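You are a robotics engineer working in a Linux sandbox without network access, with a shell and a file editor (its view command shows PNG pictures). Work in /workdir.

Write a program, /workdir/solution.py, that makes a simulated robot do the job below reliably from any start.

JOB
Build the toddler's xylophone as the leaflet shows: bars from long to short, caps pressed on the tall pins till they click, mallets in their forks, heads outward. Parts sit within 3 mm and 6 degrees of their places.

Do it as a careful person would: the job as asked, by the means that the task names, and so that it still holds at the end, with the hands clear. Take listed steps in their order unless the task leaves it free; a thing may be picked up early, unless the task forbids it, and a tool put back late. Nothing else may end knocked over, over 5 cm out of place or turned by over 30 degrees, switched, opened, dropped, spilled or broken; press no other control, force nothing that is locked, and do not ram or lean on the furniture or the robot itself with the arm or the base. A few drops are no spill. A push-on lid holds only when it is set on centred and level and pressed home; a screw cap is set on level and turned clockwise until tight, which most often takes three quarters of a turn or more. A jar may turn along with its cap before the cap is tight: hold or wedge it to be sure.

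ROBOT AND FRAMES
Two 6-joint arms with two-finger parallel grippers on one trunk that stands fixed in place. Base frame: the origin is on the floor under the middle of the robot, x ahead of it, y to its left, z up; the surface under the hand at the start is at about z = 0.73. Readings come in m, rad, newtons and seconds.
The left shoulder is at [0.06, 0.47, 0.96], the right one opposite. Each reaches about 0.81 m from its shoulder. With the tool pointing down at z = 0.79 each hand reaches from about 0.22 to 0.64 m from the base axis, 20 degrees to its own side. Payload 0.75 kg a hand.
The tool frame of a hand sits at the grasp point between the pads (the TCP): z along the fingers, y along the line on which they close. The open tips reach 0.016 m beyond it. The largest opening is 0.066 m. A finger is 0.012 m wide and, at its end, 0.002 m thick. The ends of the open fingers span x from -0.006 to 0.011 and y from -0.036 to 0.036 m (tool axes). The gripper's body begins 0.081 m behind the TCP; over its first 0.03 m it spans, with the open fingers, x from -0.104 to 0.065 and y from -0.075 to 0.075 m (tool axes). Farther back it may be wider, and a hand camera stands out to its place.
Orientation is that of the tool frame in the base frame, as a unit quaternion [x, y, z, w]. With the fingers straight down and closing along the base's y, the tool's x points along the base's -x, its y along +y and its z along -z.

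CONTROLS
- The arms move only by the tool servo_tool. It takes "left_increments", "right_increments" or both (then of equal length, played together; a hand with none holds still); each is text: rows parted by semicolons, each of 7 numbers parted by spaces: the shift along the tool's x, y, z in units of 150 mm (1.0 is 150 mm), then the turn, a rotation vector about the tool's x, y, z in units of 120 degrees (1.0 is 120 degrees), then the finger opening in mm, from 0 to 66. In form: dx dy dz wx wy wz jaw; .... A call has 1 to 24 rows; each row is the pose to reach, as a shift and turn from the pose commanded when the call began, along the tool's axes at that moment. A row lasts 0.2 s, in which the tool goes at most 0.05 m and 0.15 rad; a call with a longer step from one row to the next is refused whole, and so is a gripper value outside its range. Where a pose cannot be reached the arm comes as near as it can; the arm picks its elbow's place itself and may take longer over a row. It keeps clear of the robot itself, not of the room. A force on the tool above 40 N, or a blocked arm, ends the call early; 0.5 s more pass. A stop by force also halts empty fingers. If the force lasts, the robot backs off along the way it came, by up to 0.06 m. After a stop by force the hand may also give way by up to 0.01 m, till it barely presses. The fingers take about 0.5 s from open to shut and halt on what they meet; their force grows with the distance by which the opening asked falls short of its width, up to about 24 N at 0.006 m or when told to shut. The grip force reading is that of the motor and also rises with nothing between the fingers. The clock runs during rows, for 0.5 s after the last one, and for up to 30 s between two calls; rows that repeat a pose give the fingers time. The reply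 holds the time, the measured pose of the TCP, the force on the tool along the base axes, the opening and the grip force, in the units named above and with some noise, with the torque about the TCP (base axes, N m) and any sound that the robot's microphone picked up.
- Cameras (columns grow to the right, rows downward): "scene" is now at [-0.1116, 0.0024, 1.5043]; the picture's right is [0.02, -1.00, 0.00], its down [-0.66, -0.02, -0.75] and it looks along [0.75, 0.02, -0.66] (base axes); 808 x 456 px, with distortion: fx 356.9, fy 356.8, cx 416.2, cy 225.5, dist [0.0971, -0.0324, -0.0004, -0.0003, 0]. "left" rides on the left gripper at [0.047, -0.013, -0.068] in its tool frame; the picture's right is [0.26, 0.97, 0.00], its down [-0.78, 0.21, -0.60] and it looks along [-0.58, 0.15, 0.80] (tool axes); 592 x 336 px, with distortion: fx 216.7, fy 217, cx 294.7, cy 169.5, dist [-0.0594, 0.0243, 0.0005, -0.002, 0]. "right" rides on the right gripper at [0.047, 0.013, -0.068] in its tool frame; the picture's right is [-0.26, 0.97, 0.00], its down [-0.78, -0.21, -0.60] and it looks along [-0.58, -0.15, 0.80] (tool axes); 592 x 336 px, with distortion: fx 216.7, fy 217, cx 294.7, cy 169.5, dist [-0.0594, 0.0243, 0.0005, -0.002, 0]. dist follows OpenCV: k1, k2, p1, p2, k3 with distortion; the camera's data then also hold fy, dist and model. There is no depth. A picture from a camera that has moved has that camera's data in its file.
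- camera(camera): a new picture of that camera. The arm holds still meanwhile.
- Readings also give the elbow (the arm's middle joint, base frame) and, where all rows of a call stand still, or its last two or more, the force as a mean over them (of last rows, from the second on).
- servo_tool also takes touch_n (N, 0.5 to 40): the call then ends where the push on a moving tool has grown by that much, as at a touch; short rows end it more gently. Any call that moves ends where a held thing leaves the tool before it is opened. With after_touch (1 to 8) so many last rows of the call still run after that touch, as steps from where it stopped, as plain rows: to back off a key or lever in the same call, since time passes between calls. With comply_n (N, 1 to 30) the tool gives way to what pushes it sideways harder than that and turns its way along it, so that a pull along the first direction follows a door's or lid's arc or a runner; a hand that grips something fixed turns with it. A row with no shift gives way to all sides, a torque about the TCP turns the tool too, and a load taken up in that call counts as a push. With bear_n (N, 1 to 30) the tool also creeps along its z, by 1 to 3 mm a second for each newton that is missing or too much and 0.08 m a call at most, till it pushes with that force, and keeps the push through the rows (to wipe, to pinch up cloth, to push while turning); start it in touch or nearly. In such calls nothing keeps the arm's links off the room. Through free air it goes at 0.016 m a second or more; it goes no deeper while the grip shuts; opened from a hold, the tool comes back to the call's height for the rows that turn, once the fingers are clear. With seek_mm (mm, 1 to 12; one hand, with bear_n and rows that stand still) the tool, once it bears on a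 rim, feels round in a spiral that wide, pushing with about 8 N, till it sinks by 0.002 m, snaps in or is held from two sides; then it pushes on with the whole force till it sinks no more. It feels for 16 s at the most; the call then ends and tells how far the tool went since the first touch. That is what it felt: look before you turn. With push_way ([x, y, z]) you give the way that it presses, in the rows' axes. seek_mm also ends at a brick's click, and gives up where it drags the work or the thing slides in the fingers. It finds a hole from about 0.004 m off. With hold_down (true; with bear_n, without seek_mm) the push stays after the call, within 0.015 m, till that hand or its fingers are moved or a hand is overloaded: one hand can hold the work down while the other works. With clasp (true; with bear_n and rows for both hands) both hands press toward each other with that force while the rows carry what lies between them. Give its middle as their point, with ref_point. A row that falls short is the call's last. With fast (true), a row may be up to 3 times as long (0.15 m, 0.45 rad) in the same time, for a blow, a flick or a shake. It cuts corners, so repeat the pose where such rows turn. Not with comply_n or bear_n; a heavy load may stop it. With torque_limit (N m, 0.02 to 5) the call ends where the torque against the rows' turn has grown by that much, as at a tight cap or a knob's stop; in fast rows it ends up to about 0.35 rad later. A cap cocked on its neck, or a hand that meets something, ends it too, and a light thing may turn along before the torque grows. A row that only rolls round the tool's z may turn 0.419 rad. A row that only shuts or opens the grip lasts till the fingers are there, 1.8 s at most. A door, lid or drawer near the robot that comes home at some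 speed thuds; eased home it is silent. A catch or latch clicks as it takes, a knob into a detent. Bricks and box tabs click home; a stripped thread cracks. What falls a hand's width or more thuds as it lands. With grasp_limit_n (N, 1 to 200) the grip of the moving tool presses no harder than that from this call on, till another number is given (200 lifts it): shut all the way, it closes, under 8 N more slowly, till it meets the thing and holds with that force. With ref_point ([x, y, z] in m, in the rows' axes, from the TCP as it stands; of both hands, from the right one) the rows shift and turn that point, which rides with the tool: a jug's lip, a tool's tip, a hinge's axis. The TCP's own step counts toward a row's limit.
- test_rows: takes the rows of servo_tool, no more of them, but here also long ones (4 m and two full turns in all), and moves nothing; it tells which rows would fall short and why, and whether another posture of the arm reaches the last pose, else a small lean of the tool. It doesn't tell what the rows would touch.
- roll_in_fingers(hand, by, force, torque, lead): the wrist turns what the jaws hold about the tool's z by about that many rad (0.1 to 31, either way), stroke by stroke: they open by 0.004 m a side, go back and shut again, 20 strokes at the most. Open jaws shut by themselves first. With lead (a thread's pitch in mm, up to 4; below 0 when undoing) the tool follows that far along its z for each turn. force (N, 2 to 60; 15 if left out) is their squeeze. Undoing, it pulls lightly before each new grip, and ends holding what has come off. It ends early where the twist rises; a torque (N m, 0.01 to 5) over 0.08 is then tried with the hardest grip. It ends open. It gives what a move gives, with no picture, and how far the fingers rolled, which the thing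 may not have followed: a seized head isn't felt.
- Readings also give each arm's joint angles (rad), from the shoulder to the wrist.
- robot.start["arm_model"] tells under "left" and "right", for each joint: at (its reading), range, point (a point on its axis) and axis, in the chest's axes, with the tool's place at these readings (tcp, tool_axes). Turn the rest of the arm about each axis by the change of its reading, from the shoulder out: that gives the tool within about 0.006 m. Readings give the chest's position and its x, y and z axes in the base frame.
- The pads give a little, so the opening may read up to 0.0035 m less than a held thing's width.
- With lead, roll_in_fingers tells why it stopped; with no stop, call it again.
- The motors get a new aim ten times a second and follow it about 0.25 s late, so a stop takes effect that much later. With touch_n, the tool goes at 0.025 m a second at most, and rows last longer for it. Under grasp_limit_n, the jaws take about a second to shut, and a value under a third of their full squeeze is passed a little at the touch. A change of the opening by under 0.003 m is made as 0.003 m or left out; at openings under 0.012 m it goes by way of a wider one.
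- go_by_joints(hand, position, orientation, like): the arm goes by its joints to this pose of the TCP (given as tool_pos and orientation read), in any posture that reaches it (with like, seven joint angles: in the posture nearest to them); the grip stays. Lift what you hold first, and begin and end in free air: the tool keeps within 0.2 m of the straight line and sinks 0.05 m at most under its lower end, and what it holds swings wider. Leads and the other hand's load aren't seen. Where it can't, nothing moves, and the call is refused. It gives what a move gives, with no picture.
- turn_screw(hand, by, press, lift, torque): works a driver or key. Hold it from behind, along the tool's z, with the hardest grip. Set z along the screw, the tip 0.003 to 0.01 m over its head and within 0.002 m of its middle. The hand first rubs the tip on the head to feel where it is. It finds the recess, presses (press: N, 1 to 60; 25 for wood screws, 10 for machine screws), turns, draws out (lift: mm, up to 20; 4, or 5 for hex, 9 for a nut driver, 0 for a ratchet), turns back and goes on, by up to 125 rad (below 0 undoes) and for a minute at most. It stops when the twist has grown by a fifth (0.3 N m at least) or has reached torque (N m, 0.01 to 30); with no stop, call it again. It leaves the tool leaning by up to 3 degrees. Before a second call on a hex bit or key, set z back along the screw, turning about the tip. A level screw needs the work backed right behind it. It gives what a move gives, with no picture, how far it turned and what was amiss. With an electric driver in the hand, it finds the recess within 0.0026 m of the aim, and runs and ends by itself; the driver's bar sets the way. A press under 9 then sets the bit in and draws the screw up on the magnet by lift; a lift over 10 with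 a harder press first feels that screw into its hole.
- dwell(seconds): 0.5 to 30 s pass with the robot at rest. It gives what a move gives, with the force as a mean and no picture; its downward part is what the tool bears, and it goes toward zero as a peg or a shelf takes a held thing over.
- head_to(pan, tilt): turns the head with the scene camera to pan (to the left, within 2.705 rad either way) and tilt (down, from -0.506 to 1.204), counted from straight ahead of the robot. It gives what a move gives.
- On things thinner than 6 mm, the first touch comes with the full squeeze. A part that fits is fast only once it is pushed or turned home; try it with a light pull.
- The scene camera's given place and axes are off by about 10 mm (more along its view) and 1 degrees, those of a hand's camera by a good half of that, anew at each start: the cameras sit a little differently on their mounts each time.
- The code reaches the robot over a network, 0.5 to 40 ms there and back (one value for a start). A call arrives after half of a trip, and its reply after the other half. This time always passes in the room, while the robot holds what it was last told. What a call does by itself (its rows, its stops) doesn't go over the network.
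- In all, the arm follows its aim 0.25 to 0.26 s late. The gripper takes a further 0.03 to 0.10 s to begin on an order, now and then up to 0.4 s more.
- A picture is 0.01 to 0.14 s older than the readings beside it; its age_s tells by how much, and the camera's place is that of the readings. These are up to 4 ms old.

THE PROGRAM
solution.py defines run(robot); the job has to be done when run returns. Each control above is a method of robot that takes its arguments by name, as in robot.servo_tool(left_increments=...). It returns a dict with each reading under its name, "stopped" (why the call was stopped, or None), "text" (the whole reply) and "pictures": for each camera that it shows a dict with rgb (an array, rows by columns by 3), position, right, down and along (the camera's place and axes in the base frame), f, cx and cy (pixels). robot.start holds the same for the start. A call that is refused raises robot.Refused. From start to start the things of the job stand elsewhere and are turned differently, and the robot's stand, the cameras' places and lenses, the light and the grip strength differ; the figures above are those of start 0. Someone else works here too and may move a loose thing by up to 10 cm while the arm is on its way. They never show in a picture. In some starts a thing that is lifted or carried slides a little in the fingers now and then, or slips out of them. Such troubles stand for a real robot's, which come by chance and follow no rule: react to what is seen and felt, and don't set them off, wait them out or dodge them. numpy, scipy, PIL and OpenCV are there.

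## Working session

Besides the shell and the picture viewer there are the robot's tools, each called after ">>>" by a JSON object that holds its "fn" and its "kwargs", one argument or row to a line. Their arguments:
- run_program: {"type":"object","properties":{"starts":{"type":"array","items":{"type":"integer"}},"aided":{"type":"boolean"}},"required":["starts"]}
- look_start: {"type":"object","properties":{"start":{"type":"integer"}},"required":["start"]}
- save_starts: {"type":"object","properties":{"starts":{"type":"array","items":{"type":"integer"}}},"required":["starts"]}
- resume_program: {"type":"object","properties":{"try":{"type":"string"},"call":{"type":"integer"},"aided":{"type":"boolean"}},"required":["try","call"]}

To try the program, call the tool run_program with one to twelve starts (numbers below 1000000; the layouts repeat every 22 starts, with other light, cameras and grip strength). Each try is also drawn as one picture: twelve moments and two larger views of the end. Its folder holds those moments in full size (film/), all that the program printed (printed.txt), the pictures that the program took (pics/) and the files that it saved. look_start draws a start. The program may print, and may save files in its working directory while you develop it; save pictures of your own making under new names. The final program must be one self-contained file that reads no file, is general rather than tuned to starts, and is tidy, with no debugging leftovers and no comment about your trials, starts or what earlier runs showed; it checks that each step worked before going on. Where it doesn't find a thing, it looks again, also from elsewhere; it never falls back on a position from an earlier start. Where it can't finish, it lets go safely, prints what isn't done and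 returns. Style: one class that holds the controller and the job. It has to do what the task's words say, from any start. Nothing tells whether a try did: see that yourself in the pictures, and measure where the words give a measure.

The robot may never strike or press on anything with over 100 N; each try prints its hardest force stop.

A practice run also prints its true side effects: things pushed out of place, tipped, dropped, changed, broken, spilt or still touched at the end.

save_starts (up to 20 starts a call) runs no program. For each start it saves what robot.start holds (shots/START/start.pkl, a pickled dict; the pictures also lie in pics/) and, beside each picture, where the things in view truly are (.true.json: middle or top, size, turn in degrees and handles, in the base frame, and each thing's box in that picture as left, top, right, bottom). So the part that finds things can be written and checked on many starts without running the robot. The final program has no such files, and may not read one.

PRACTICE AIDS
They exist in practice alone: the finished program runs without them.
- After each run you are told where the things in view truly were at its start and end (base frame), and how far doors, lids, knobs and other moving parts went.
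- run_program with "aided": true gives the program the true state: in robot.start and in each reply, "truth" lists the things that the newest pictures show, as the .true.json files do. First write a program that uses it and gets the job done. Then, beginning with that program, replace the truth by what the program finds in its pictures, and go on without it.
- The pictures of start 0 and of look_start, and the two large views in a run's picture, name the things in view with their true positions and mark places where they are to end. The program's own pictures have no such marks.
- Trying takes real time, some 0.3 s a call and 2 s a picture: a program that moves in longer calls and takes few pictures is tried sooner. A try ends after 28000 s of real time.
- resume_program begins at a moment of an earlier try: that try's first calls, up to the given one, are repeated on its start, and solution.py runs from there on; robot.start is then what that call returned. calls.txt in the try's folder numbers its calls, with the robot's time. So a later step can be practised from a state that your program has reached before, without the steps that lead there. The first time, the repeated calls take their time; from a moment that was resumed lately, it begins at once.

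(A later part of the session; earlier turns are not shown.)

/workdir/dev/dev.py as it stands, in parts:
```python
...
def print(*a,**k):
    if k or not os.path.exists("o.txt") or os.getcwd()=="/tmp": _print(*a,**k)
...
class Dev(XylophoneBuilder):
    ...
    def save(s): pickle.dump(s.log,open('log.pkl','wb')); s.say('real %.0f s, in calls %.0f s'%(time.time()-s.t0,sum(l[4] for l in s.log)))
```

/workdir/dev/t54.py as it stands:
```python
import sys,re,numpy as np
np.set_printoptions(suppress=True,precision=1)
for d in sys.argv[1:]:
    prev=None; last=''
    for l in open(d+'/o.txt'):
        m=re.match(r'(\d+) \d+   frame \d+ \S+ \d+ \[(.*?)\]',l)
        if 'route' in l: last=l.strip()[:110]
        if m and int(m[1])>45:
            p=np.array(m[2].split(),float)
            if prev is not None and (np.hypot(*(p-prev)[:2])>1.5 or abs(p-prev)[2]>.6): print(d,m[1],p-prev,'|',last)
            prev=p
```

>>> {"fn": "run_program", "kwargs": {
  "starts": [119,121,125,129,131,133,137,138,141,143,147,151]
}}

```text
start 119: the program ran to its end; ended at 1173 s after 681 calls; force stops 0; side effects: none; picture: runs/039_start119/film.png
truly, at the start (base frame, m): xylophone frame middle [0.521, 0.015, 0.766], turned -90.0 degrees; red tone bar middle [0.445, -0.366, 0.744], turned 136.0 degrees; orange tone bar middle [0.595, 0.25, 0.744], turned -93.0 degrees; yellow tone bar middle [0.672, 0.446, 0.744], turned 68.0 degrees; green tone bar middle [0.595, -0.332, 0.744], turned -91.0 degrees; teal tone bar middle [0.595, -0.22, 0.744], turned -88.0 degrees; blue tone bar middle [0.427, 0.357, 0.744], turned -3.0 degrees; purple tone bar middle [0.602, -0.412, 0.744], turned -107.0 degrees; pink tone bar middle [0.542, 0.348, 0.744], turned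 38.0 degrees; xylophone mallet middle [0.676, 0.112, 0.755], turned 90.0 degrees; xylophone mallet middle [0.676, -0.083, 0.755], turned -90.0 degrees; pin cap middle [0.386, 0.271, 0.746], turned -8.0 degrees; pin cap middle [0.706, -0.23, 0.746], turned 170.0 degrees; pin cap middle [0.68, 0.341, 0.746], turned 0.0 degrees; pin cap middle [0.697, -0.265, 0.746], turned -98.0 degrees; pin cap middle [0.575, 0.462, 0.746], turned 30.0 degrees
truly, at the end (base frame, m): xylophone frame middle [0.521, 0.015, 0.766], turned -90.0 degrees; red tone bar middle [0.55, 0.168, 0.778], turned -90.0 degrees; orange tone bar middle [0.55, 0.124, 0.778], turned -90.0 degrees; yellow tone bar middle [0.549, 0.08, 0.778], turned 90.0 degrees; green tone bar middle [0.55, 0.036, 0.778], turned -90.0 degrees; teal tone bar middle [0.549, -0.008, 0.778], turned -90.0 degrees; blue tone bar middle [0.549, -0.052, 0.778], turned 90.0 degrees; purple tone bar middle [0.551, -0.096, 0.778], turned -90.0 degrees; pink tone bar middle [0.549, -0.14, 0.778], turned -90.0 degrees; xylophone mallet middle [0.441, 0.114, 0.769], turned 90.0 degrees; xylophone mallet middle [0.442, -0.083, 0.769], turned -90.0 degrees; pin cap middle [0.588, 0.037, 0.792], turned -95.0 degrees; pin cap middle [0.584, -0.051, 0.792], turned -133.0 degrees; pin cap middle [0.589, 0.081, 0.792], turned 13.0 degrees; pin cap middle [0.582, -0.095, 0.792], turned -112.0 degrees; pin cap middle [0.594, 0.169, 0.792], turned -61.0 degrees
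undone 0

start 121: the program ran to its end; ended at 1584 s after 950 calls; force stops 0; side effects: none; picture: runs/039_start121/film.png
truly, at the start (base frame, m): xylophone frame middle [0.521, 0.015, 0.766], turned -90.0 degrees; red tone bar middle [0.595, -0.276, 0.744], turned -88.0 degrees; orange tone bar middle [0.595, 0.25, 0.744], turned -93.0 degrees; yellow tone bar middle [0.563, 0.448, 0.744], turned -90.0 degrees; green tone bar middle [0.593, -0.44, 0.744], turned -89.0 degrees; teal tone bar middle [0.595, -0.22, 0.744], turned -88.0 degrees; blue tone bar middle [0.595, 0.362, 0.744], turned -93.0 degrees; purple tone bar middle [0.451, -0.383, 0.744], turned 45.0 degrees; pink tone bar middle [0.595, 0.306, 0.744], turned -91.0 degrees; xylophone mallet middle [0.676, 0.112, 0.755], turned 90.0 degrees; xylophone mallet middle [0.676, -0.083, 0.755], turned -90.0 degrees; pin cap middle [0.444, 0.334, 0.746], turned 162.0 degrees; pin cap middle [0.338, -0.369, 0.738], turned 114.0 degrees; pin cap middle [0.471, 0.403, 0.746], turned 7.0 degrees; pin cap middle [0.562, -0.392, 0.746], turned -19.0 degrees; pin cap middle [0.468, 0.285, 0.746], turned 81.0 degrees
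truly, at the end (base frame, m): xylophone frame middle [0.515, 0.016, 0.766], turned -89.0 degrees; red tone bar middle [0.54, 0.169, 0.778], turned -89.0 degrees; orange tone bar middle [0.542, 0.126, 0.778], turned -88.0 degrees; yellow tone bar middle [0.542, 0.081, 0.778], turned 91.0 degrees; green tone bar middle [0.543, 0.038, 0.778], turned 91.0 degrees; teal tone bar middle [0.543, -0.007, 0.778], turned -89.0 degrees; blue tone bar middle [0.545, -0.05, 0.778], turned -90.0 degrees; purple tone bar middle [0.547, -0.094, 0.778], turned -91.0 degrees; pink tone bar middle [0.547, -0.139, 0.778], turned -89.0 degrees; xylophone mallet middle [0.434, 0.111, 0.769], turned 91.0 degrees; xylophone mallet middle [0.437, -0.083, 0.769], turned -89.0 degrees; pin cap middle [0.583, 0.127, 0.792], turned -115.0 degrees; pin cap middle [0.579, -0.049, 0.792], turned 47.0 degrees; pin cap middle [0.585, 0.171, 0.792], turned -29.0 degrees; pin cap middle [0.578, -0.137, 0.792], turned -72.0 degrees; pin cap middle [0.582, 0.083, 0.792], turned -146.0 degrees
undone 0

start 125: the program ran to its end; ended at 1258 s after 756 calls; force stops 0; side effects: none; picture: runs/039_start125/film.png
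truly, at the start (base frame, m): xylophone frame middle [0.521, 0.015, 0.766], turned -90.0 degrees; red tone bar middle [0.595, -0.276, 0.744], turned -88.0 degrees; orange tone bar middle [0.595, 0.25, 0.744], turned -93.0 degrees; yellow tone bar middle [0.648, 0.445, 0.744], turned 57.0 degrees; green tone bar middle [0.595, -0.332, 0.744], turned -91.0 degrees; teal tone bar middle [0.595, -0.22, 0.744], turned -88.0 degrees; blue tone bar middle [0.729, 0.351, 0.743], turned -94.0 degrees; purple tone bar middle [0.517, -0.444, 0.744], turned -88.0 degrees; pink tone bar middle [0.517, 0.382, 0.744], turned 25.0 degrees; xylophone mallet middle [0.676, 0.112, 0.755], turned 90.0 degrees; xylophone mallet middle [0.676, -0.083, 0.755], turned -90.0 degrees; pin cap middle [0.683, 0.289, 0.746], turned 61.0 degrees; pin cap middle [0.604, -0.472, 0.737], turned 59.0 degrees; pin cap middle [0.709, 0.255, 0.746], turned -172.0 degrees; pin cap middle [0.719, -0.269, 0.746], turned -12.0 degrees; pin cap middle [0.384, 0.091, 0.746], turned -73.0 degrees
truly, at the end (base frame, m): xylophone frame middle [0.52, 0.015, 0.766], turned -90.0 degrees; red tone bar middle [0.548, 0.168, 0.778], turned -90.0 degrees; orange tone bar middle [0.548, 0.124, 0.778], turned -90.0 degrees; yellow tone bar middle [0.548, 0.08, 0.778], turned 90.0 degrees; green tone bar middle [0.548, 0.037, 0.778], turned 90.0 degrees; teal tone bar middle [0.549, -0.008, 0.778], turned -89.0 degrees; blue tone bar middle [0.55, -0.051, 0.778], turned 90.0 degrees; purple tone bar middle [0.55, -0.095, 0.778], turned 90.0 degrees; pink tone bar middle [0.55, -0.14, 0.778], turned 90.0 degrees; xylophone mallet middle [0.439, 0.112, 0.769], turned 90.0 degrees; xylophone mallet middle [0.441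, -0.084, 0.769], turned -89.0 degrees; pin cap middle [0.589, 0.126, 0.792], turned 11.0 degrees; pin cap middle [0.581, -0.138, 0.792], turned 19.0 degrees; pin cap middle [0.587, 0.082, 0.792], turned 155.0 degrees; pin cap middle [0.583, -0.05, 0.792], turned 24.0 degrees; pin cap middle [0.587, 0.038, 0.792], turned -142.0 degrees
undone 0

start 129: the program ran to its end; ended at 1080 s after 641 calls; force stops 0; side effects: none; picture: runs/039_start129/film.png
truly, at the start (base frame, m): xylophone frame middle [0.521, 0.015, 0.766], turned -90.0 degrees; red tone bar middle [0.595, -0.276, 0.744], turned -88.0 degrees; orange tone bar middle [0.595, 0.25, 0.744], turned -93.0 degrees; yellow tone bar middle [0.409, 0.339, 0.744], turned 85.0 degrees; green tone bar middle [0.595, -0.332, 0.744], turned -91.0 degrees; teal tone bar middle [0.595, -0.22, 0.744], turned -88.0 degrees; blue tone bar middle [0.646, 0.426, 0.744], turned -139.0 degrees; purple tone bar middle [0.464, -0.4, 0.744], turned 77.0 degrees; pink tone bar middle [0.595, 0.306, 0.744], turned -91.0 degrees; xylophone mallet middle [0.676, 0.112, 0.755], turned 90.0 degrees; xylophone mallet middle [0.676, -0.083, 0.755], turned -90.0 degrees; pin cap middle [0.558, 0.407, 0.746], turned -103.0 degrees; pin cap middle [0.419, -0.318, 0.746], turned -137.0 degrees; pin cap middle [0.504, 0.295, 0.746], turned 179.0 degrees; pin cap middle [0.732, -0.287, 0.737], turned -135.0 degrees; pin cap middle [0.694, 0.348, 0.746], turned 87.0 degrees
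truly, at the end (base frame, m): xylophone frame middle [0.521, 0.015, 0.766], turned -90.0 degrees; red tone bar middle [0.55, 0.168, 0.778], turned -90.0 degrees; orange tone bar middle [0.549, 0.125, 0.778], turned -89.0 degrees; yellow tone bar middle [0.549, 0.08, 0.778], turned -90.0 degrees; green tone bar middle [0.549, 0.037, 0.778], turned 90.0 degrees; teal tone bar middle [0.55, -0.007, 0.778], turned -90.0 degrees; blue tone bar middle [0.55, -0.052, 0.778], turned -90.0 degrees; purple tone bar middle [0.549, -0.096, 0.778], turned -90.0 degrees; pink tone bar middle [0.549, -0.14, 0.778], turned -90.0 degrees; xylophone mallet middle [0.441, 0.113, 0.769], turned 90.0 degrees; xylophone mallet middle [0.441, -0.084, 0.769], turned -90.0 degrees; pin cap middle [0.594, 0.169, 0.792], turned -116.0 degrees; pin cap middle [0.582, -0.095, 0.792], turned -33.0 degrees; pin cap middle [0.588, 0.037, 0.792], turned -106.0 degrees; pin cap middle [0.584, -0.051, 0.792], turned -71.0 degrees; pin cap middle [0.589, 0.081, 0.792], turned 72.0 degrees
undone 0

start 131: the program ran to its end; ended at 1172 s after 690 calls; force stops 0; side effects: none; picture: runs/039_start131/film.png
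truly, at the start (base frame, m): xylophone frame middle [0.521, -0.035, 0.766], turned -90.0 degrees; red tone bar middle [0.693, -0.457, 0.744], turned -62.0 degrees; orange tone bar middle [0.726, 0.306, 0.743], turned -172.0 degrees; yellow tone bar middle [0.561, 0.199, 0.744], turned 96.0 degrees; green tone bar middle [0.595, -0.382, 0.744], turned -91.0 degrees; teal tone bar middle [0.595, -0.27, 0.744], turned -88.0 degrees; blue tone bar middle [0.619, 0.372, 0.744], turned -79.0 degrees; purple tone bar middle [0.495, -0.49, 0.744], turned 148.0 degrees; pink tone bar middle [0.595, 0.256, 0.744], turned -91.0 degrees; xylophone mallet middle [0.676, 0.063, 0.755], turned 90.0 degrees; xylophone mallet middle [0.676, -0.133, 0.755], turned -90.0 degrees; pin cap middle [0.37, 0.103, 0.737], turned 143.0 degrees; pin cap middle [0.397, -0.359, 0.746], turned -90.0 degrees; pin cap middle [0.369, 0.047, 0.737], turned -148.0 degrees; pin cap middle [0.44, -0.278, 0.746], turned 139.0 degrees; pin cap middle [0.396, 0.236, 0.746], turned -90.0 degrees
truly, at the end (base frame, m): xylophone frame middle [0.521, -0.035, 0.766], turned -90.0 degrees; red tone bar middle [0.55, 0.118, 0.778], turned -90.0 degrees; orange tone bar middle [0.549, 0.076, 0.778], turned -90.0 degrees; yellow tone bar middle [0.55, 0.03, 0.778], turned 90.0 degrees; green tone bar middle [0.549, -0.014, 0.778], turned -90.0 degrees; teal tone bar middle [0.551, -0.058, 0.778], turned -90.0 degrees; blue tone bar middle [0.55, -0.102, 0.778], turned 90.0 degrees; purple tone bar middle [0.551, -0.146, 0.778], turned 90.0 degrees; pink tone bar middle [0.55, -0.19, 0.778], turned -90.0 degrees; xylophone mallet middle [0.441, 0.062, 0.769], turned 90.0 degrees; xylophone mallet middle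 [0.441, -0.134, 0.769], turned -90.0 degrees; pin cap middle [0.589, 0.031, 0.792], turned 112.0 degrees; pin cap middle [0.582, -0.145, 0.792], turned 24.0 degrees; pin cap middle [0.588, -0.013, 0.792], turned -6.0 degrees; pin cap middle [0.586, -0.057, 0.792], turned -69.0 degrees; pin cap middle [0.591, 0.075, 0.792], turned 2.0 degrees
undone 0

start 133: the program ran to its end; ended at 1044 s after 643 calls; force stops 0; side effects: none; picture: runs/039_start133/film.png
truly, at the start (base frame, m): xylophone frame middle [0.521, -0.035, 0.766], turned -90.0 degrees; red tone bar middle [0.731, -0.337, 0.743], turned -30.0 degrees; orange tone bar middle [0.595, 0.2, 0.744], turned -93.0 degrees; yellow tone bar middle [0.552, 0.362, 0.744], turned 176.0 degrees; green tone bar middle [0.461, -0.377, 0.744], turned -77.0 degrees; teal tone bar middle [0.595, -0.27, 0.744], turned -88.0 degrees; blue tone bar middle [0.421, 0.349, 0.744], turned 99.0 degrees; purple tone bar middle [0.621, -0.513, 0.742], turned -167.0 degrees; pink tone bar middle [0.668, 0.266, 0.744], turned -95.0 degrees; xylophone mallet middle [0.676, 0.062, 0.755], turned 90.0 degrees; xylophone mallet middle [0.675, -0.133, 0.755], turned -90.0 degrees; pin cap middle [0.704, 0.359, 0.746], turned -29.0 degrees; pin cap middle [0.415, -0.248, 0.746], turned -154.0 degrees; pin cap middle [0.4, 0.239, 0.746], turned 152.0 degrees; pin cap middle [0.505, -0.302, 0.746], turned 16.0 degrees; pin cap middle [0.474, 0.176, 0.746], turned 128.0 degrees
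truly, at the end (base frame, m): xylophone frame middle [0.521, -0.035, 0.766], turned -90.0 degrees; red tone bar middle [0.551, 0.118, 0.778], turned 89.0 degrees; orange tone bar middle [0.549, 0.075, 0.778], turned -91.0 degrees; yellow tone bar middle [0.549, 0.03, 0.778], turned 90.0 degrees; green tone bar middle [0.551, -0.013, 0.778], turned 90.0 degrees; teal tone bar middle [0.55, -0.058, 0.778], turned -90.0 degrees; blue tone bar middle [0.551, -0.101, 0.778], turned -90.0 degrees; purple tone bar middle [0.551, -0.145, 0.778], turned -90.0 degrees; pink tone bar middle [0.551, -0.19, 0.778], turned -90.0 degrees; xylophone mallet middle [0.442, 0.064, 0.769], turned 90.0 degrees; xylophone mallet middle [0.441, -0.134, 0.769], turned -90.0 degrees; pin cap middle [0.594, 0.119, 0.792], turned -100.0 degrees; pin cap middle [0.586, -0.057, 0.792], turned 120.0 degrees; pin cap middle [0.589, 0.031, 0.792], turned 68.0 degrees; pin cap middle [0.582, -0.145, 0.792], turned 91.0 degrees; pin cap middle [0.588, -0.013, 0.792], turned -139.0 degrees
undone 0

start 137: the program ran to its end; ended at 1072 s after 631 calls; force stops 0; side effects: none; picture: runs/039_start137/film.png
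truly, at the start (base frame, m): xylophone frame middle [0.521, -0.035, 0.766], turned -90.0 degrees; red tone bar middle [0.531, -0.504, 0.742], turned 100.0 degrees; orange tone bar middle [0.595, 0.2, 0.744], turned -93.0 degrees; yellow tone bar middle [0.535, 0.378, 0.744], turned -97.0 degrees; green tone bar middle [0.694, -0.352, 0.744], turned 120.0 degrees; teal tone bar middle [0.595, -0.27, 0.744], turned -88.0 degrees; blue tone bar middle [0.698, 0.353, 0.744], turned -169.0 degrees; purple tone bar middle [0.555, -0.442, 0.744], turned 96.0 degrees; pink tone bar middle [0.595, 0.256, 0.744], turned -91.0 degrees; xylophone mallet middle [0.676, 0.063, 0.755], turned 90.0 degrees; xylophone mallet middle [0.676, -0.133, 0.755], turned -90.0 degrees; pin cap middle [0.404, 0.341, 0.746], turned 84.0 degrees; pin cap middle [0.399, -0.422, 0.746], turned 65.0 degrees; pin cap middle [0.388, 0.088, 0.746], turned -60.0 degrees; pin cap middle [0.5, -0.249, 0.746], turned -1.0 degrees; pin cap middle [0.438, 0.325, 0.746], turned 4.0 degrees
truly, at the end (base frame, m): xylophone frame middle [0.521, -0.035, 0.766], turned -90.0 degrees; red tone bar middle [0.549, 0.119, 0.778], turned 90.0 degrees; orange tone bar middle [0.55, 0.075, 0.778], turned -90.0 degrees; yellow tone bar middle [0.55, 0.03, 0.778], turned 90.0 degrees; green tone bar middle [0.55, -0.014, 0.778], turned 90.0 degrees; teal tone bar middle [0.55, -0.057, 0.778], turned -91.0 degrees; blue tone bar middle [0.55, -0.101, 0.778], turned -90.0 degrees; purple tone bar middle [0.549, -0.146, 0.778], turned -90.0 degrees; pink tone bar middle [0.549, -0.19, 0.778], turned -90.0 degrees; xylophone mallet middle [0.442, 0.062, 0.769], turned 90.0 degrees; xylophone mallet middle [0.441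, -0.134, 0.769], turned -90.0 degrees; pin cap middle [0.594, 0.119, 0.792], turned 101.0 degrees; pin cap middle [0.581, -0.189, 0.792], turned -13.0 degrees; pin cap middle [0.589, 0.031, 0.792], turned -133.0 degrees; pin cap middle [0.586, -0.057, 0.792], turned -58.0 degrees; pin cap middle [0.591, 0.075, 0.792], turned -161.0 degrees
undone 0

start 138: the program ran to its end; ended at 1292 s after 787 calls; force stops 0; side effects: none; picture: runs/039_start138/film.png
truly, at the start (base frame, m): xylophone frame middle [0.521, -0.035, 0.766], turned -90.0 degrees; red tone bar middle [0.595, -0.326, 0.744], turned -88.0 degrees; orange tone bar middle [0.595, 0.2, 0.744], turned -93.0 degrees; yellow tone bar middle [0.676, 0.369, 0.744], turned 76.0 degrees; green tone bar middle [0.477, -0.461, 0.744], turned 20.0 degrees; teal tone bar middle [0.595, -0.27, 0.744], turned -88.0 degrees; blue tone bar middle [0.385, 0.304, 0.744], turned 72.0 degrees; purple tone bar middle [0.599, -0.419, 0.744], turned -95.0 degrees; pink tone bar middle [0.366, 0.228, 0.743], turned -106.0 degrees; xylophone mallet middle [0.676, 0.062, 0.755], turned 90.0 degrees; xylophone mallet middle [0.675, -0.133, 0.755], turned -90.0 degrees; pin cap middle [0.471, 0.342, 0.746], turned 56.0 degrees; pin cap middle [0.441, -0.244, 0.746], turned 164.0 degrees; pin cap middle [0.526, 0.331, 0.746], turned 84.0 degrees; pin cap middle [0.625, -0.525, 0.737], turned -107.0 degrees; pin cap middle [0.462, 0.388, 0.746], turned 111.0 degrees
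truly, at the end (base frame, m): xylophone frame middle [0.522, -0.035, 0.766], turned -90.0 degrees; red tone bar middle [0.549, 0.119, 0.778], turned -90.0 degrees; orange tone bar middle [0.55, 0.075, 0.778], turned -90.0 degrees; yellow tone bar middle [0.551, 0.03, 0.778], turned 90.0 degrees; green tone bar middle [0.55, -0.014, 0.778], turned 90.0 degrees; teal tone bar middle [0.551, -0.058, 0.778], turned -91.0 degrees; blue tone bar middle [0.551, -0.102, 0.778], turned -90.0 degrees; purple tone bar middle [0.55, -0.146, 0.778], turned 90.0 degrees; pink tone bar middle [0.551, -0.19, 0.778], turned 90.0 degrees; xylophone mallet middle [0.442, 0.063, 0.769], turned 90.0 degrees; xylophone mallet middle [0.442, -0.134, 0.769], turned -90.0 degrees; pin cap middle [0.59, 0.031, 0.792], turned -101.0 degrees; pin cap middle [0.587, -0.057, 0.792], turned 134.0 degrees; pin cap middle [0.589, -0.013, 0.792], turned 7.0 degrees; pin cap middle [0.582, -0.189, 0.792], turned 148.0 degrees; pin cap middle [0.592, 0.075, 0.792], turned 42.0 degrees
undone 0

start 141: the program ran to its end; ended at 997 s after 604 calls; force stops 0; side effects: none; picture: runs/039_start141/film.png
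truly, at the start (base frame, m): xylophone frame middle [0.521, 0.015, 0.766], turned -90.0 degrees; red tone bar middle [0.445, -0.366, 0.744], turned 136.0 degrees; orange tone bar middle [0.595, 0.25, 0.744], turned -93.0 degrees; yellow tone bar middle [0.672, 0.446, 0.744], turned 68.0 degrees; green tone bar middle [0.595, -0.332, 0.744], turned -91.0 degrees; teal tone bar middle [0.595, -0.22, 0.744], turned -88.0 degrees; blue tone bar middle [0.427, 0.357, 0.744], turned -3.0 degrees; purple tone bar middle [0.602, -0.412, 0.744], turned -107.0 degrees; pink tone bar middle [0.542, 0.348, 0.744], turned 38.0 degrees; xylophone mallet middle [0.676, 0.113, 0.755], turned 90.0 degrees; xylophone mallet middle [0.676, -0.083, 0.755], turned -90.0 degrees; pin cap middle [0.386, 0.271, 0.746], turned -8.0 degrees; pin cap middle [0.706, -0.23, 0.746], turned 170.0 degrees; pin cap middle [0.68, 0.341, 0.746], turned 0.0 degrees; pin cap middle [0.697, -0.265, 0.746], turned -98.0 degrees; pin cap middle [0.575, 0.462, 0.746], turned 30.0 degrees
truly, at the end (base frame, m): xylophone frame middle [0.521, 0.015, 0.766], turned -90.0 degrees; red tone bar middle [0.55, 0.168, 0.778], turned -90.0 degrees; orange tone bar middle [0.551, 0.124, 0.778], turned -90.0 degrees; yellow tone bar middle [0.549, 0.081, 0.778], turned 89.0 degrees; green tone bar middle [0.549, 0.037, 0.778], turned -90.0 degrees; teal tone bar middle [0.549, -0.008, 0.778], turned -90.0 degrees; blue tone bar middle [0.55, -0.052, 0.778], turned -91.0 degrees; purple tone bar middle [0.55, -0.096, 0.778], turned -90.0 degrees; pink tone bar middle [0.55, -0.139, 0.778], turned 90.0 degrees; xylophone mallet middle [0.441, 0.113, 0.769], turned 90.0 degrees; xylophone mallet middle [0.442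, -0.081, 0.769], turned -90.0 degrees; pin cap middle [0.588, 0.037, 0.792], turned -80.0 degrees; pin cap middle [0.584, -0.051, 0.792], turned -133.0 degrees; pin cap middle [0.589, 0.081, 0.792], turned -15.0 degrees; pin cap middle [0.582, -0.095, 0.792], turned -108.0 degrees; pin cap middle [0.594, 0.169, 0.792], turned -18.0 degrees
undone 0

start 143: the program ran to its end; ended at 994 s after 599 calls; force stops 0; side effects: none; picture: runs/039_start143/film.png
truly, at the start (base frame, m): xylophone frame middle [0.521, 0.015, 0.766], turned -90.0 degrees; red tone bar middle [0.595, -0.276, 0.744], turned -88.0 degrees; orange tone bar middle [0.595, 0.25, 0.744], turned -93.0 degrees; yellow tone bar middle [0.563, 0.448, 0.744], turned -90.0 degrees; green tone bar middle [0.593, -0.44, 0.744], turned -89.0 degrees; teal tone bar middle [0.595, -0.22, 0.744], turned -88.0 degrees; blue tone bar middle [0.595, 0.362, 0.744], turned -93.0 degrees; purple tone bar middle [0.451, -0.383, 0.744], turned 45.0 degrees; pink tone bar middle [0.595, 0.306, 0.744], turned -91.0 degrees; xylophone mallet middle [0.676, 0.113, 0.755], turned 90.0 degrees; xylophone mallet middle [0.676, -0.083, 0.755], turned -90.0 degrees; pin cap middle [0.444, 0.334, 0.746], turned 162.0 degrees; pin cap middle [0.338, -0.369, 0.738], turned 114.0 degrees; pin cap middle [0.471, 0.403, 0.746], turned 8.0 degrees; pin cap middle [0.562, -0.392, 0.746], turned -19.0 degrees; pin cap middle [0.468, 0.285, 0.746], turned 81.0 degrees
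truly, at the end (base frame, m): xylophone frame middle [0.521, 0.015, 0.766], turned -90.0 degrees; red tone bar middle [0.549, 0.168, 0.778], turned -90.0 degrees; orange tone bar middle [0.55, 0.124, 0.778], turned -90.0 degrees; yellow tone bar middle [0.55, 0.08, 0.778], turned 90.0 degrees; green tone bar middle [0.549, 0.036, 0.778], turned 90.0 degrees; teal tone bar middle [0.549, -0.008, 0.778], turned -90.0 degrees; blue tone bar middle [0.55, -0.052, 0.778], turned 89.0 degrees; purple tone bar middle [0.549, -0.096, 0.778], turned 90.0 degrees; pink tone bar middle [0.55, -0.14, 0.778], turned -90.0 degrees; xylophone mallet middle [0.442, 0.112, 0.769], turned 90.0 degrees; xylophone mallet middle [0.441, -0.083, 0.769], turned -90.0 degrees; pin cap middle [0.591, 0.125, 0.792], turned -65.0 degrees; pin cap middle [0.584, -0.051, 0.792], turned 55.0 degrees; pin cap middle [0.594, 0.169, 0.792], turned 65.0 degrees; pin cap middle [0.581, -0.139, 0.792], turned -76.0 degrees; pin cap middle [0.589, 0.081, 0.792], turned -167.0 degrees
undone 0

start 147: the program ran to its end; ended at 1161 s after 686 calls; force stops 0; side effects: none; picture: runs/039_start147/film.png
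truly, at the start (base frame, m): xylophone frame middle [0.521, 0.015, 0.766], turned -90.0 degrees; red tone bar middle [0.595, -0.276, 0.744], turned -88.0 degrees; orange tone bar middle [0.595, 0.25, 0.744], turned -93.0 degrees; yellow tone bar middle [0.648, 0.445, 0.744], turned 57.0 degrees; green tone bar middle [0.595, -0.332, 0.744], turned -91.0 degrees; teal tone bar middle [0.595, -0.22, 0.744], turned -88.0 degrees; blue tone bar middle [0.729, 0.351, 0.743], turned -94.0 degrees; purple tone bar middle [0.517, -0.444, 0.744], turned -88.0 degrees; pink tone bar middle [0.517, 0.382, 0.744], turned 25.0 degrees; xylophone mallet middle [0.676, 0.112, 0.755], turned 90.0 degrees; xylophone mallet middle [0.676, -0.083, 0.755], turned -90.0 degrees; pin cap middle [0.683, 0.289, 0.746], turned 61.0 degrees; pin cap middle [0.604, -0.472, 0.737], turned 59.0 degrees; pin cap middle [0.709, 0.255, 0.746], turned -172.0 degrees; pin cap middle [0.719, -0.269, 0.746], turned -12.0 degrees; pin cap middle [0.384, 0.091, 0.746], turned -73.0 degrees
truly, at the end (base frame, m): xylophone frame middle [0.521, 0.014, 0.766], turned -90.0 degrees; red tone bar middle [0.551, 0.168, 0.778], turned -91.0 degrees; orange tone bar middle [0.55, 0.124, 0.778], turned -91.0 degrees; yellow tone bar middle [0.55, 0.08, 0.778], turned 90.0 degrees; green tone bar middle [0.549, 0.037, 0.778], turned 89.0 degrees; teal tone bar middle [0.549, -0.009, 0.778], turned -90.0 degrees; blue tone bar middle [0.55, -0.053, 0.778], turned 90.0 degrees; purple tone bar middle [0.551, -0.095, 0.778], turned 90.0 degrees; pink tone bar middle [0.55, -0.141, 0.778], turned -90.0 degrees; xylophone mallet middle [0.443, 0.112, 0.769], turned 90.0 degrees; xylophone mallet middle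 [0.442, -0.084, 0.769], turned -90.0 degrees; pin cap middle [0.592, 0.124, 0.792], turned 92.0 degrees; pin cap middle [0.581, -0.14, 0.792], turned 16.0 degrees; pin cap middle [0.59, 0.08, 0.792], turned 154.0 degrees; pin cap middle [0.584, -0.052, 0.792], turned 14.0 degrees; pin cap middle [0.589, 0.036, 0.792], turned -144.0 degrees
undone 0

start 151: the program ran to its end; ended at 1225 s after 729 calls; force stops 0; side effects: none; picture: runs/039_start151/film.png
truly, at the start (base frame, m): xylophone frame middle [0.521, 0.015, 0.766], turned -90.0 degrees; red tone bar middle [0.595, -0.276, 0.744], turned -88.0 degrees; orange tone bar middle [0.595, 0.25, 0.744], turned -93.0 degrees; yellow tone bar middle [0.409, 0.339, 0.744], turned 85.0 degrees; green tone bar middle [0.595, -0.332, 0.744], turned -91.0 degrees; teal tone bar middle [0.595, -0.22, 0.744], turned -88.0 degrees; blue tone bar middle [0.646, 0.426, 0.744], turned -139.0 degrees; purple tone bar middle [0.464, -0.4, 0.744], turned 77.0 degrees; pink tone bar middle [0.595, 0.306, 0.744], turned -91.0 degrees; xylophone mallet middle [0.676, 0.112, 0.755], turned 90.0 degrees; xylophone mallet middle [0.676, -0.083, 0.755], turned -90.0 degrees; pin cap middle [0.558, 0.407, 0.746], turned -103.0 degrees; pin cap middle [0.419, -0.318, 0.746], turned -137.0 degrees; pin cap middle [0.504, 0.295, 0.746], turned 179.0 degrees; pin cap middle [0.732, -0.287, 0.737], turned -135.0 degrees; pin cap middle [0.694, 0.348, 0.746], turned 87.0 degrees
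truly, at the end (base frame, m): xylophone frame middle [0.52, 0.015, 0.766], turned -90.0 degrees; red tone bar middle [0.549, 0.169, 0.778], turned 89.0 degrees; orange tone bar middle [0.548, 0.125, 0.778], turned -90.0 degrees; yellow tone bar middle [0.548, 0.081, 0.778], turned -90.0 degrees; green tone bar middle [0.549, 0.037, 0.778], turned -90.0 degrees; teal tone bar middle [0.549, -0.008, 0.778], turned -90.0 degrees; blue tone bar middle [0.549, -0.052, 0.778], turned -90.0 degrees; purple tone bar middle [0.55, -0.095, 0.778], turned -90.0 degrees; pink tone bar middle [0.55, -0.139, 0.778], turned -90.0 degrees; xylophone mallet middle [0.44, 0.113, 0.769], turned 90.0 degrees; xylophone mallet middle [0.441, -0.084, 0.769], turned -90.0 degrees; pin cap middle [0.593, 0.17, 0.792], turned -88.0 degrees; pin cap middle [0.581, -0.094, 0.792], turned -98.0 degrees; pin cap middle [0.587, 0.038, 0.792], turned 135.0 degrees; pin cap middle [0.583, -0.05, 0.792], turned -71.0 degrees; pin cap middle [0.588, 0.082, 0.792], turned 72.0 degrees
undone 0
```

```bash
cd /workdir; for d in runs/039*; do echo $d $(grep -c ' DONE' $d/o.txt) $(grep -c 'heard.*snap' $d/o.txt); grep -h 'SETBACK\|SHOVE\|EXC' $d/o.txt | cut -c1-130; done; python3 dev/t54.py runs/039_start* | cut -c1-190; python3 - <<'E'
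import re,numpy as np
np.set_printoptions(suppress=True,precision=1)
for d in ('121','125','147','151'):
    p=None
    for l in open(f'/workdir/runs/039_start{d}/o.txt'):
        m=re.match(r'(\d+) \d+   frame \d+ \S+ \d+ \[(.*?)\]',l)
        if m: q=np.array(m[2].split(),float)
        if 'DONE' in l:
            if p is not None and abs(q-p).max()>.45: print(d,l.strip(),q-p)
            p=q
E
```

```text
runs/039_start119 18 8
runs/039_start121 18 8
62 110 SETBACK the red bar isn't as it was
77 136 SETBACK the red bar sits otherwise in the fingers than it did
87 158 SETBACK the red bar isn't as it was
405 684 SETBACK the cap can't be made out in the fingers
409 694 SETBACK the cap can't be made out in the fingers
426 731 SETBACK the cap can't be made out in the fingers
698 1182 SETBACK the cap can't be made out in the fingers
708 1203 SETBACK the cap can't be made out in the fingers
711 1206 SETBACK the cap can't be made out in the fingers
runs/039_start125 18 8
90 160 SETBACK a move was cut short: stopped in row 7 (left hand): the held thing left the tool; the commanded pose is now the mea
157 261 SETBACK the green bar isn't as it was
160 268 SETBACK the green bar isn't as it was
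366 612 SETBACK the cap isn't as it was
504 843 SETBACK a move was cut short: stopped in row 10 (left hand): the held thing left the tool; the commanded pose is now the m
518 865 SETBACK the cap isn't as it was
626 1049 SETBACK the cap doesn't find its pin
runs/039_start129 18 8
140 238 SETBACK the green bar isn't as it was
runs/039_start131 18 8
83 149 SHOVE orange bar left [718.  316.6   4.6  17.4  15.4  96.8] [728.6 358.1  22.5] az -30 tilt 35 xz 0.57 way [-44.6  -5.9  -0
214 372 SETBACK the blue bar isn't as it was
runs/039_start133 18 8
553 894 SETBACK the cap isn't as it was
runs/039_start137 18 8
273 475 SETBACK the pink bar isn't as it was
runs/039_start138 18 8
49 91 SETBACK a move was cut short: stopped in row 7 (right hand): the held thing left the tool; the commanded pose is now the mea
288 488 SETBACK a move was cut short: stopped in row 5 (right hand): the held thing left the tool; the commanded pose is now the m
707 1159 SETBACK a move was cut short: stopped in row 9 (left hand): the held thing left the tool; the commanded pose is now the m
runs/039_start141 18 9
runs/039_start143 18 8
188 305 SETBACK the blue bar isn't as it was
runs/039_start147 18 8
runs/039_start151 18 8
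66 122 SETBACK a move was cut short: stopped in row 6 (left hand): the held thing left the tool; the commanded pose is now the mea
109 194 SETBACK a move was cut short: stopped in row 8 (left hand): the held thing left the tool; the commanded pose is now the me
133 233 SETBACK the orange bar isn't in the grip
140 244 SHOVE orange bar left [527.9 143.9  39.7  -0.2   7.2 179.5] [616.1 149.1  52.8] az -60 tilt 25 xz 0.42 way [-51.    0.3  -
142 252 SETBACK the orange bar isn't as it was
148 265 SHOVE orange bar left [528.1 144.4  39.6  -0.3   1.  179.6] [623.1 145.5  52. ] az -15 tilt 25 xz 0.42 way [-61.    0.4  -
150 270 SETBACK the orange bar isn't as it was
155 278 SHOVE orange bar left [528.6 144.8  41.1   3.3   3.  179.1] [492.  150.4  62.6] az -135 tilt 25 xz 0.42 way [-30.   0.   0
261 457 SETBACK the green bar doesn't go over its pins
121 154 258 DONE the yellow bar [ 0.3 -1.1 -0.2]
121 220 368 DONE the teal bar [ 0.  -0.5 -0.1]
121 359 594 DONE the green bar's cap [-0.5 -0.2 -0. ]
121 387 648 DONE the teal bar's cap [0.9 0.1 0. ]
121 476 812 DONE the yellow bar's cap [-2.9  1.3  0.7]
121 682 1150 DONE the blue bar's cap [-0.7 -0.5 -0.2]
121 760 1278 DONE the orange bar's cap [-1.6  0.8  0.5]
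121 857 1426 DONE the red bar's cap [-0.2 -0.9 -0.2]
121 911 1517 DONE the left mallet [-1.1  1.1  0.2]
125 414 690 DONE the teal bar's cap [0.5 0.1 0.1]
125 476 792 DONE the blue bar's cap [-0.7  0.4  0. ]
125 543 908 DONE the orange bar's cap [ 0.5 -0.8  0. ]
125 646 1076 DONE the red bar's cap [-1.  -0.4  0.5]
125 687 1146 DONE the pink bar's cap [-0.4 -0.6 -0.1]
125 713 1186 DONE the left mallet [ 0.1  1.  -0.1]
125 746 1243 DONE the right mallet [ 0.5 -0.4  0.1]
147 203 348 DONE the teal bar [-0.1 -1.1 -0.1]
147 344 581 DONE the green bar's cap [-0.4  0.6 -0.1]
147 445 746 DONE the blue bar's cap [-0.8 -0.3  0. ]
147 478 803 DONE the orange bar's cap [ 0.6 -0.2 -0.1]
147 572 961 DONE the red bar's cap [ 0.6 -0.7 -0.2]
147 653 1101 DONE the left mallet [ 0.1  0.5 -0.1]
151 192 343 DONE the orange bar [-1.   0.4  0.1]
151 328 566 DONE the teal bar [-0.9 -1.5 -0.1]
151 553 928 DONE the blue bar's cap [-0.6  0.   0. ]
```

```bash
cd /workdir; grep -n 'KEY heard' runs/039_start141/o.txt | cut -c1-100; awk '$1>=387 && $1<=476' runs/039_start121/o.txt | cut -c1-150
```

```text
229:322 530 KEY heard snap
247:349 579 KEY heard snap
264:373 614 KEY heard snap
284:404 668 KEY heard snap
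302:427 704 KEY heard snap
324:456 752 KEY heard snap
326:457 754 KEY heard pop
334:473 776 KEY heard snap
351:497 814 KEY heard snap
367:517 845 KEY heard snap
387 648   frame 387 0.80 263 [508.3  17.2   0. ] corr [0.  0.1 0. ] sd [0.  0.1 0.1]
387 648   verify cap [0.2 0.  0.8] 1.00 58
387 648 DONE the teal bar's cap
387 648 route cap left final cost 0.06 [454.9 296.7  17.5] az -75 tilt 25 xz 0.42 lee 0.27
390 656   check cap [459.5 288.3   7.    0.   -0.    0. ] d [2.2 0.7 0. ] 1.00 58
394 663   check cap [459.7 287.9   8.3  -0.2  -0.3   0. ] d [ 0.1 -0.5  1.3] 1.00 58
397 666   gripped w 14.6 short -0.5 [0.5 0.  0.6]
398 668 route cap left final cost 0.13 [572.8  85.5  63.1] az -15 tilt 25 xz 0.42 lee 0.24
401 677   held d [ 1.  -0.7 -1. ] [-0.3  2.1 -0.1] 0.69 37
401 677   frame 401 0.83 298 [508.1  17.6   0. ] corr [ 0.1 -0.2 -0. ] sd [0. 0. 0.]
405 684   held d [ 1.8 -0.4  0.3] [ 0.3 -0.3  0.1] 0.48 27
405 684 SETBACK the cap can't be made out in the fingers
406 686 route cap left final cost 0.96 [575.8  90.8  62.1] az -59 tilt 23 xz 0.39 lee 0.21
409 694   held d [1.7 0.4 0.8] [0.6 0.  0.2] 0.45 25
409 694 SETBACK the cap can't be made out in the fingers
410 696 route cap left final cost 1.74 [572.1  82.9  62.1] az 1 tilt 23 xz 0.39 lee 0.14
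413 704   held d [ 1.8 -0.4  0.2] [ 0.3 -0.5  0.1] 0.51 28
413 704   frame 413 0.81 237 [508.   17.8   0. ] corr [ 0.1 -0.2 -0.2] sd [0.  0.1 0.1]
419 716   held d [ 0.2  0.1 -0.1] [ 0.1 -0.2  0.1] 0.50 28
419 716   frame 419 0.80 220 [507.6  17.9   0.1] corr [ 0.5 -0.2  0.1] sd [0.  0.1 0.1]
419 716   lined [ 1.1 -0.4 12.5] 0.1
426 731   held d [-1.7  0.   1.9] [-0.3 -0.1 -0.1] 0.47 27
426 731 SETBACK the cap can't be made out in the fingers
427 732 route cap left rest [500. 340.   7.   0.  -0.  30.] cost 1.59 [491.3 333.8  15.3] az 30 tilt 24 xz 0.40 lee 0.26
433 743 route cap left final cost 0.57 [500.6 350.5  15.8] az -90 tilt 35 xz 0.57 lee 0.47
435 748   check cap [499.7 338.1   7.    0.    0.   30. ] d [-0.8 -1.4  0. ] 1.00 58
438 752   check cap [500.  338.    8.1  -0.   -0.1  30. ] d [ 0.2 -0.1  1.1] 1.00 58
441 755   gripped w 14.8 short 0.0 [-0.7 -0.  -0.2]
442 757 route cap left final cost 0.64 [577.2  95.3  61.4] az -75 tilt 35 xz 0.57 lee 0.24
444 760   held d [-0.3 -0.4  1. ] [-0.1 -0.6 -0.1] 0.69 40
444 760   frame 444 0.87 243 [506.7  18.6   0.2] corr [ 1.4 -0.9 -0.2] sd [0.1 0.1 0.1]
449 769   held d [ 0.2 -0.4 -0.7] [-0.2  1.5 -0.2] 0.55 31
449 769   frame 449 0.86 243 [506.4  18.7   0.3] corr [ 0.6 -0.3 -0.1] sd [0.1 0.1 0.1]
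449 769   lined [-0.2  0.5 12.8] 1.5
450 771 entered [-0.8  0.1  2.7]
451 773 press 12 [2.3, -0.4, 12.2] 1.273269288936535
452 774 press 18 [1.5, 0.5, 17.4] 5.230258304258703
453 775 press 24 [2.8, -0.5, 21.7] 5.605764518005256
454 776 press 30 [2.1, -0.5, 27.2] 6.225928877035547
458 780   frame 458 0.85 246 [505.8  19.    0.5] corr [ 0.1 -0.1 -0.4] sd [0.1 0.1 0.1]
458 780   verify cap [0.  0.4 1.2] 1.00 58
461 787   frame 461 0.86 296 [505.6  18.8   0.6] corr [ 0.2  0.  -0.3] sd [0.  0.1 0.1]
461 787   verify cap [0.2 0.4 0.9] 1.00 58
464 793   frame 464 0.87 299 [505.7  18.8   0.6] corr [-0.3  0.1  0. ] sd [0.1 0.1 0.1]
466 795   frame 466 0.83 272 [505.8  18.7   0.6] corr [-0.1  0.2  0.3] sd [0.1 0.1 0.1]
471 803 KEY heard snap
471 803 press 18 [-3.0, 0.3, 19.6] 2.2197749178823334
476 812   frame 476 0.88 306 [505.4  18.5   0.7] corr [ 0.   0.  -0.2] sd [0.  0.1 0.1]
476 812   verify cap [0.4 0.5 0.4] 1.00 58
476 812 DONE the yellow bar's cap
476 812 route cap right rest [ 310. -260.   -2.   -0.    0.  105.] cost 2.36 [ 340.  -361.9    6.8] az -156 tilt 40 xz 0.64 lee 0.45
```

```bash
cd /workdir; ls runs/039_start121/d | grep held | sed -n 1,200p | tr '\n' ' '; python3 - <<'E'
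from PIL import Image, ImageDraw
import glob
fs=['401','405','409','426','444','449']
S=Image.new('RGB',(1200,800))
for i,n in enumerate(fs):
    im=Image.open(f'/workdir/runs/039_start121/d/{n}_held.jpg'); w,h=im.size
    im=im.crop((480,250,780,550)).resize((400,400),Image.LANCZOS); ImageDraw.Draw(im).text((4,4),n,fill=(255,255,0)); S.paste(im,(400*(i%3),400*(i//3)))
S.save('/workdir/v/held121.png')
E
awk '$1>=448 && $1<=475' runs/039_start141/o.txt | cut -c1-140
```

```text
050_held.jpg 077_held.jpg 081_held.jpg 099_held.jpg 102_held.jpg 104_held.jpg 118_held.jpg 120_held.jpg 122_held.jpg 139_held.jpg 145_held.jpg 147_held.jpg 149_held.jpg 166_held.jpg 182_held.jpg 185_held.jpg 187_held.jpg 203_held.jpg 210_held.jpg 214_held.jpg 216_held.jpg 232_held.jpg 250_held.jpg 253_held.jpg 255_held.jpg 273_held.jpg 276_held.jpg 278_held.jpg 280_held.jpg 296_held.jpg 313_held.jpg 316_held.jpg 318_held.jpg 320_held.jpg 345_held.jpg 349_held.jpg 352_held.jpg 373_held.jpg 380_held.jpg 401_held.jpg 405_held.jpg 409_held.jpg 413_held.jpg 419_held.jpg 426_held.jpg 444_held.jpg 449_held.jpg 488_held.jpg 503_held.jpg 507_held.jpg 695_held.jpg 698_held.jpg 702_held.jpg 708_held.jpg 711_held.jpg 730_held.jpg 734_held.jpg 772_held.jpg 776_held.jpg 781_held.jpg 784_held.jpg 788_held.jpg 827_held.jpg 831_held.jpg 871_held.jpg 876_held.jpg 901_held.jpg 905_held.jpg 908_held.jpg 923_held.jpg 927_held.jpg 929_held.jpg 932_held.jpg 934_held.jpg 937_held.jpg 939_held.jpg 448 742   held d [-0.2  0.   0.3] [0.1 0.1 0.1] 0.79 48
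448 742   frame 448 0.80 193 [516.8  16.9   0.1] corr [-0.2  0.2  0.1] sd [0.1 0.1 0.1]
448 742   lined [ 0.1  0.7 11.7] 0.2
450 744   held d [-0.1 -0.   0.1] [0.  0.1 0. ] 0.85 52
450 744   frame 450 0.83 202 [517.1  16.8   0.1] corr [-0.2  0.1 -0. ] sd [0.1 0.1 0.1]
450 744   lined [-0.5  0.2  9.8] 0.0
451 746 entered [-0.4 -0.4  3.3]
453 748 press 12 [1.0, 0.3, 11.8] 1.7879879747163054
454 750 press 18 [2.1, 2.9, 16.6] 1.8699655500390433
455 751 press 24 [5.5, 4.8, 19.2] 2.671926774875613
456 752 KEY heard snap
456 752 press 30 [7.0, 5.1, 23.2] 4.2831259168122084
457 754 KEY heard pop
460 756   frame 460 0.79 222 [516.8  17.1   0.1] corr [ 0.1 -0.   0.1] sd [0.1 0.1 0.1]
460 756   verify cap [0.1 0.9 1.6] 1.00 58
462 758   frame 462 0.79 415 [516.6  17.2   0.1] corr [ 0.2 -0.1 -0.4] sd [0.1 0.1 0.1]
462 758   verify cap [0.1 0.6 1.5] 1.00 58
465 765   frame 465 0.74 189 [516.4  17.2   0.1] corr [ 0.5 -0.2 -0.5] sd [0.1 0.1 0.1]
467 768   frame 467 0.70 161 [516.3  17.1   0.1] corr [ 0.1  0.1 -0.6] sd [0.1 0.1 0.1]
472 775 press 18 [3.7, 2.0, 17.5] 2.164050848223964
473 776 KEY heard snap
473 776 press 26 [1.8, 1.8, 25.6] 2.196574352396716
```

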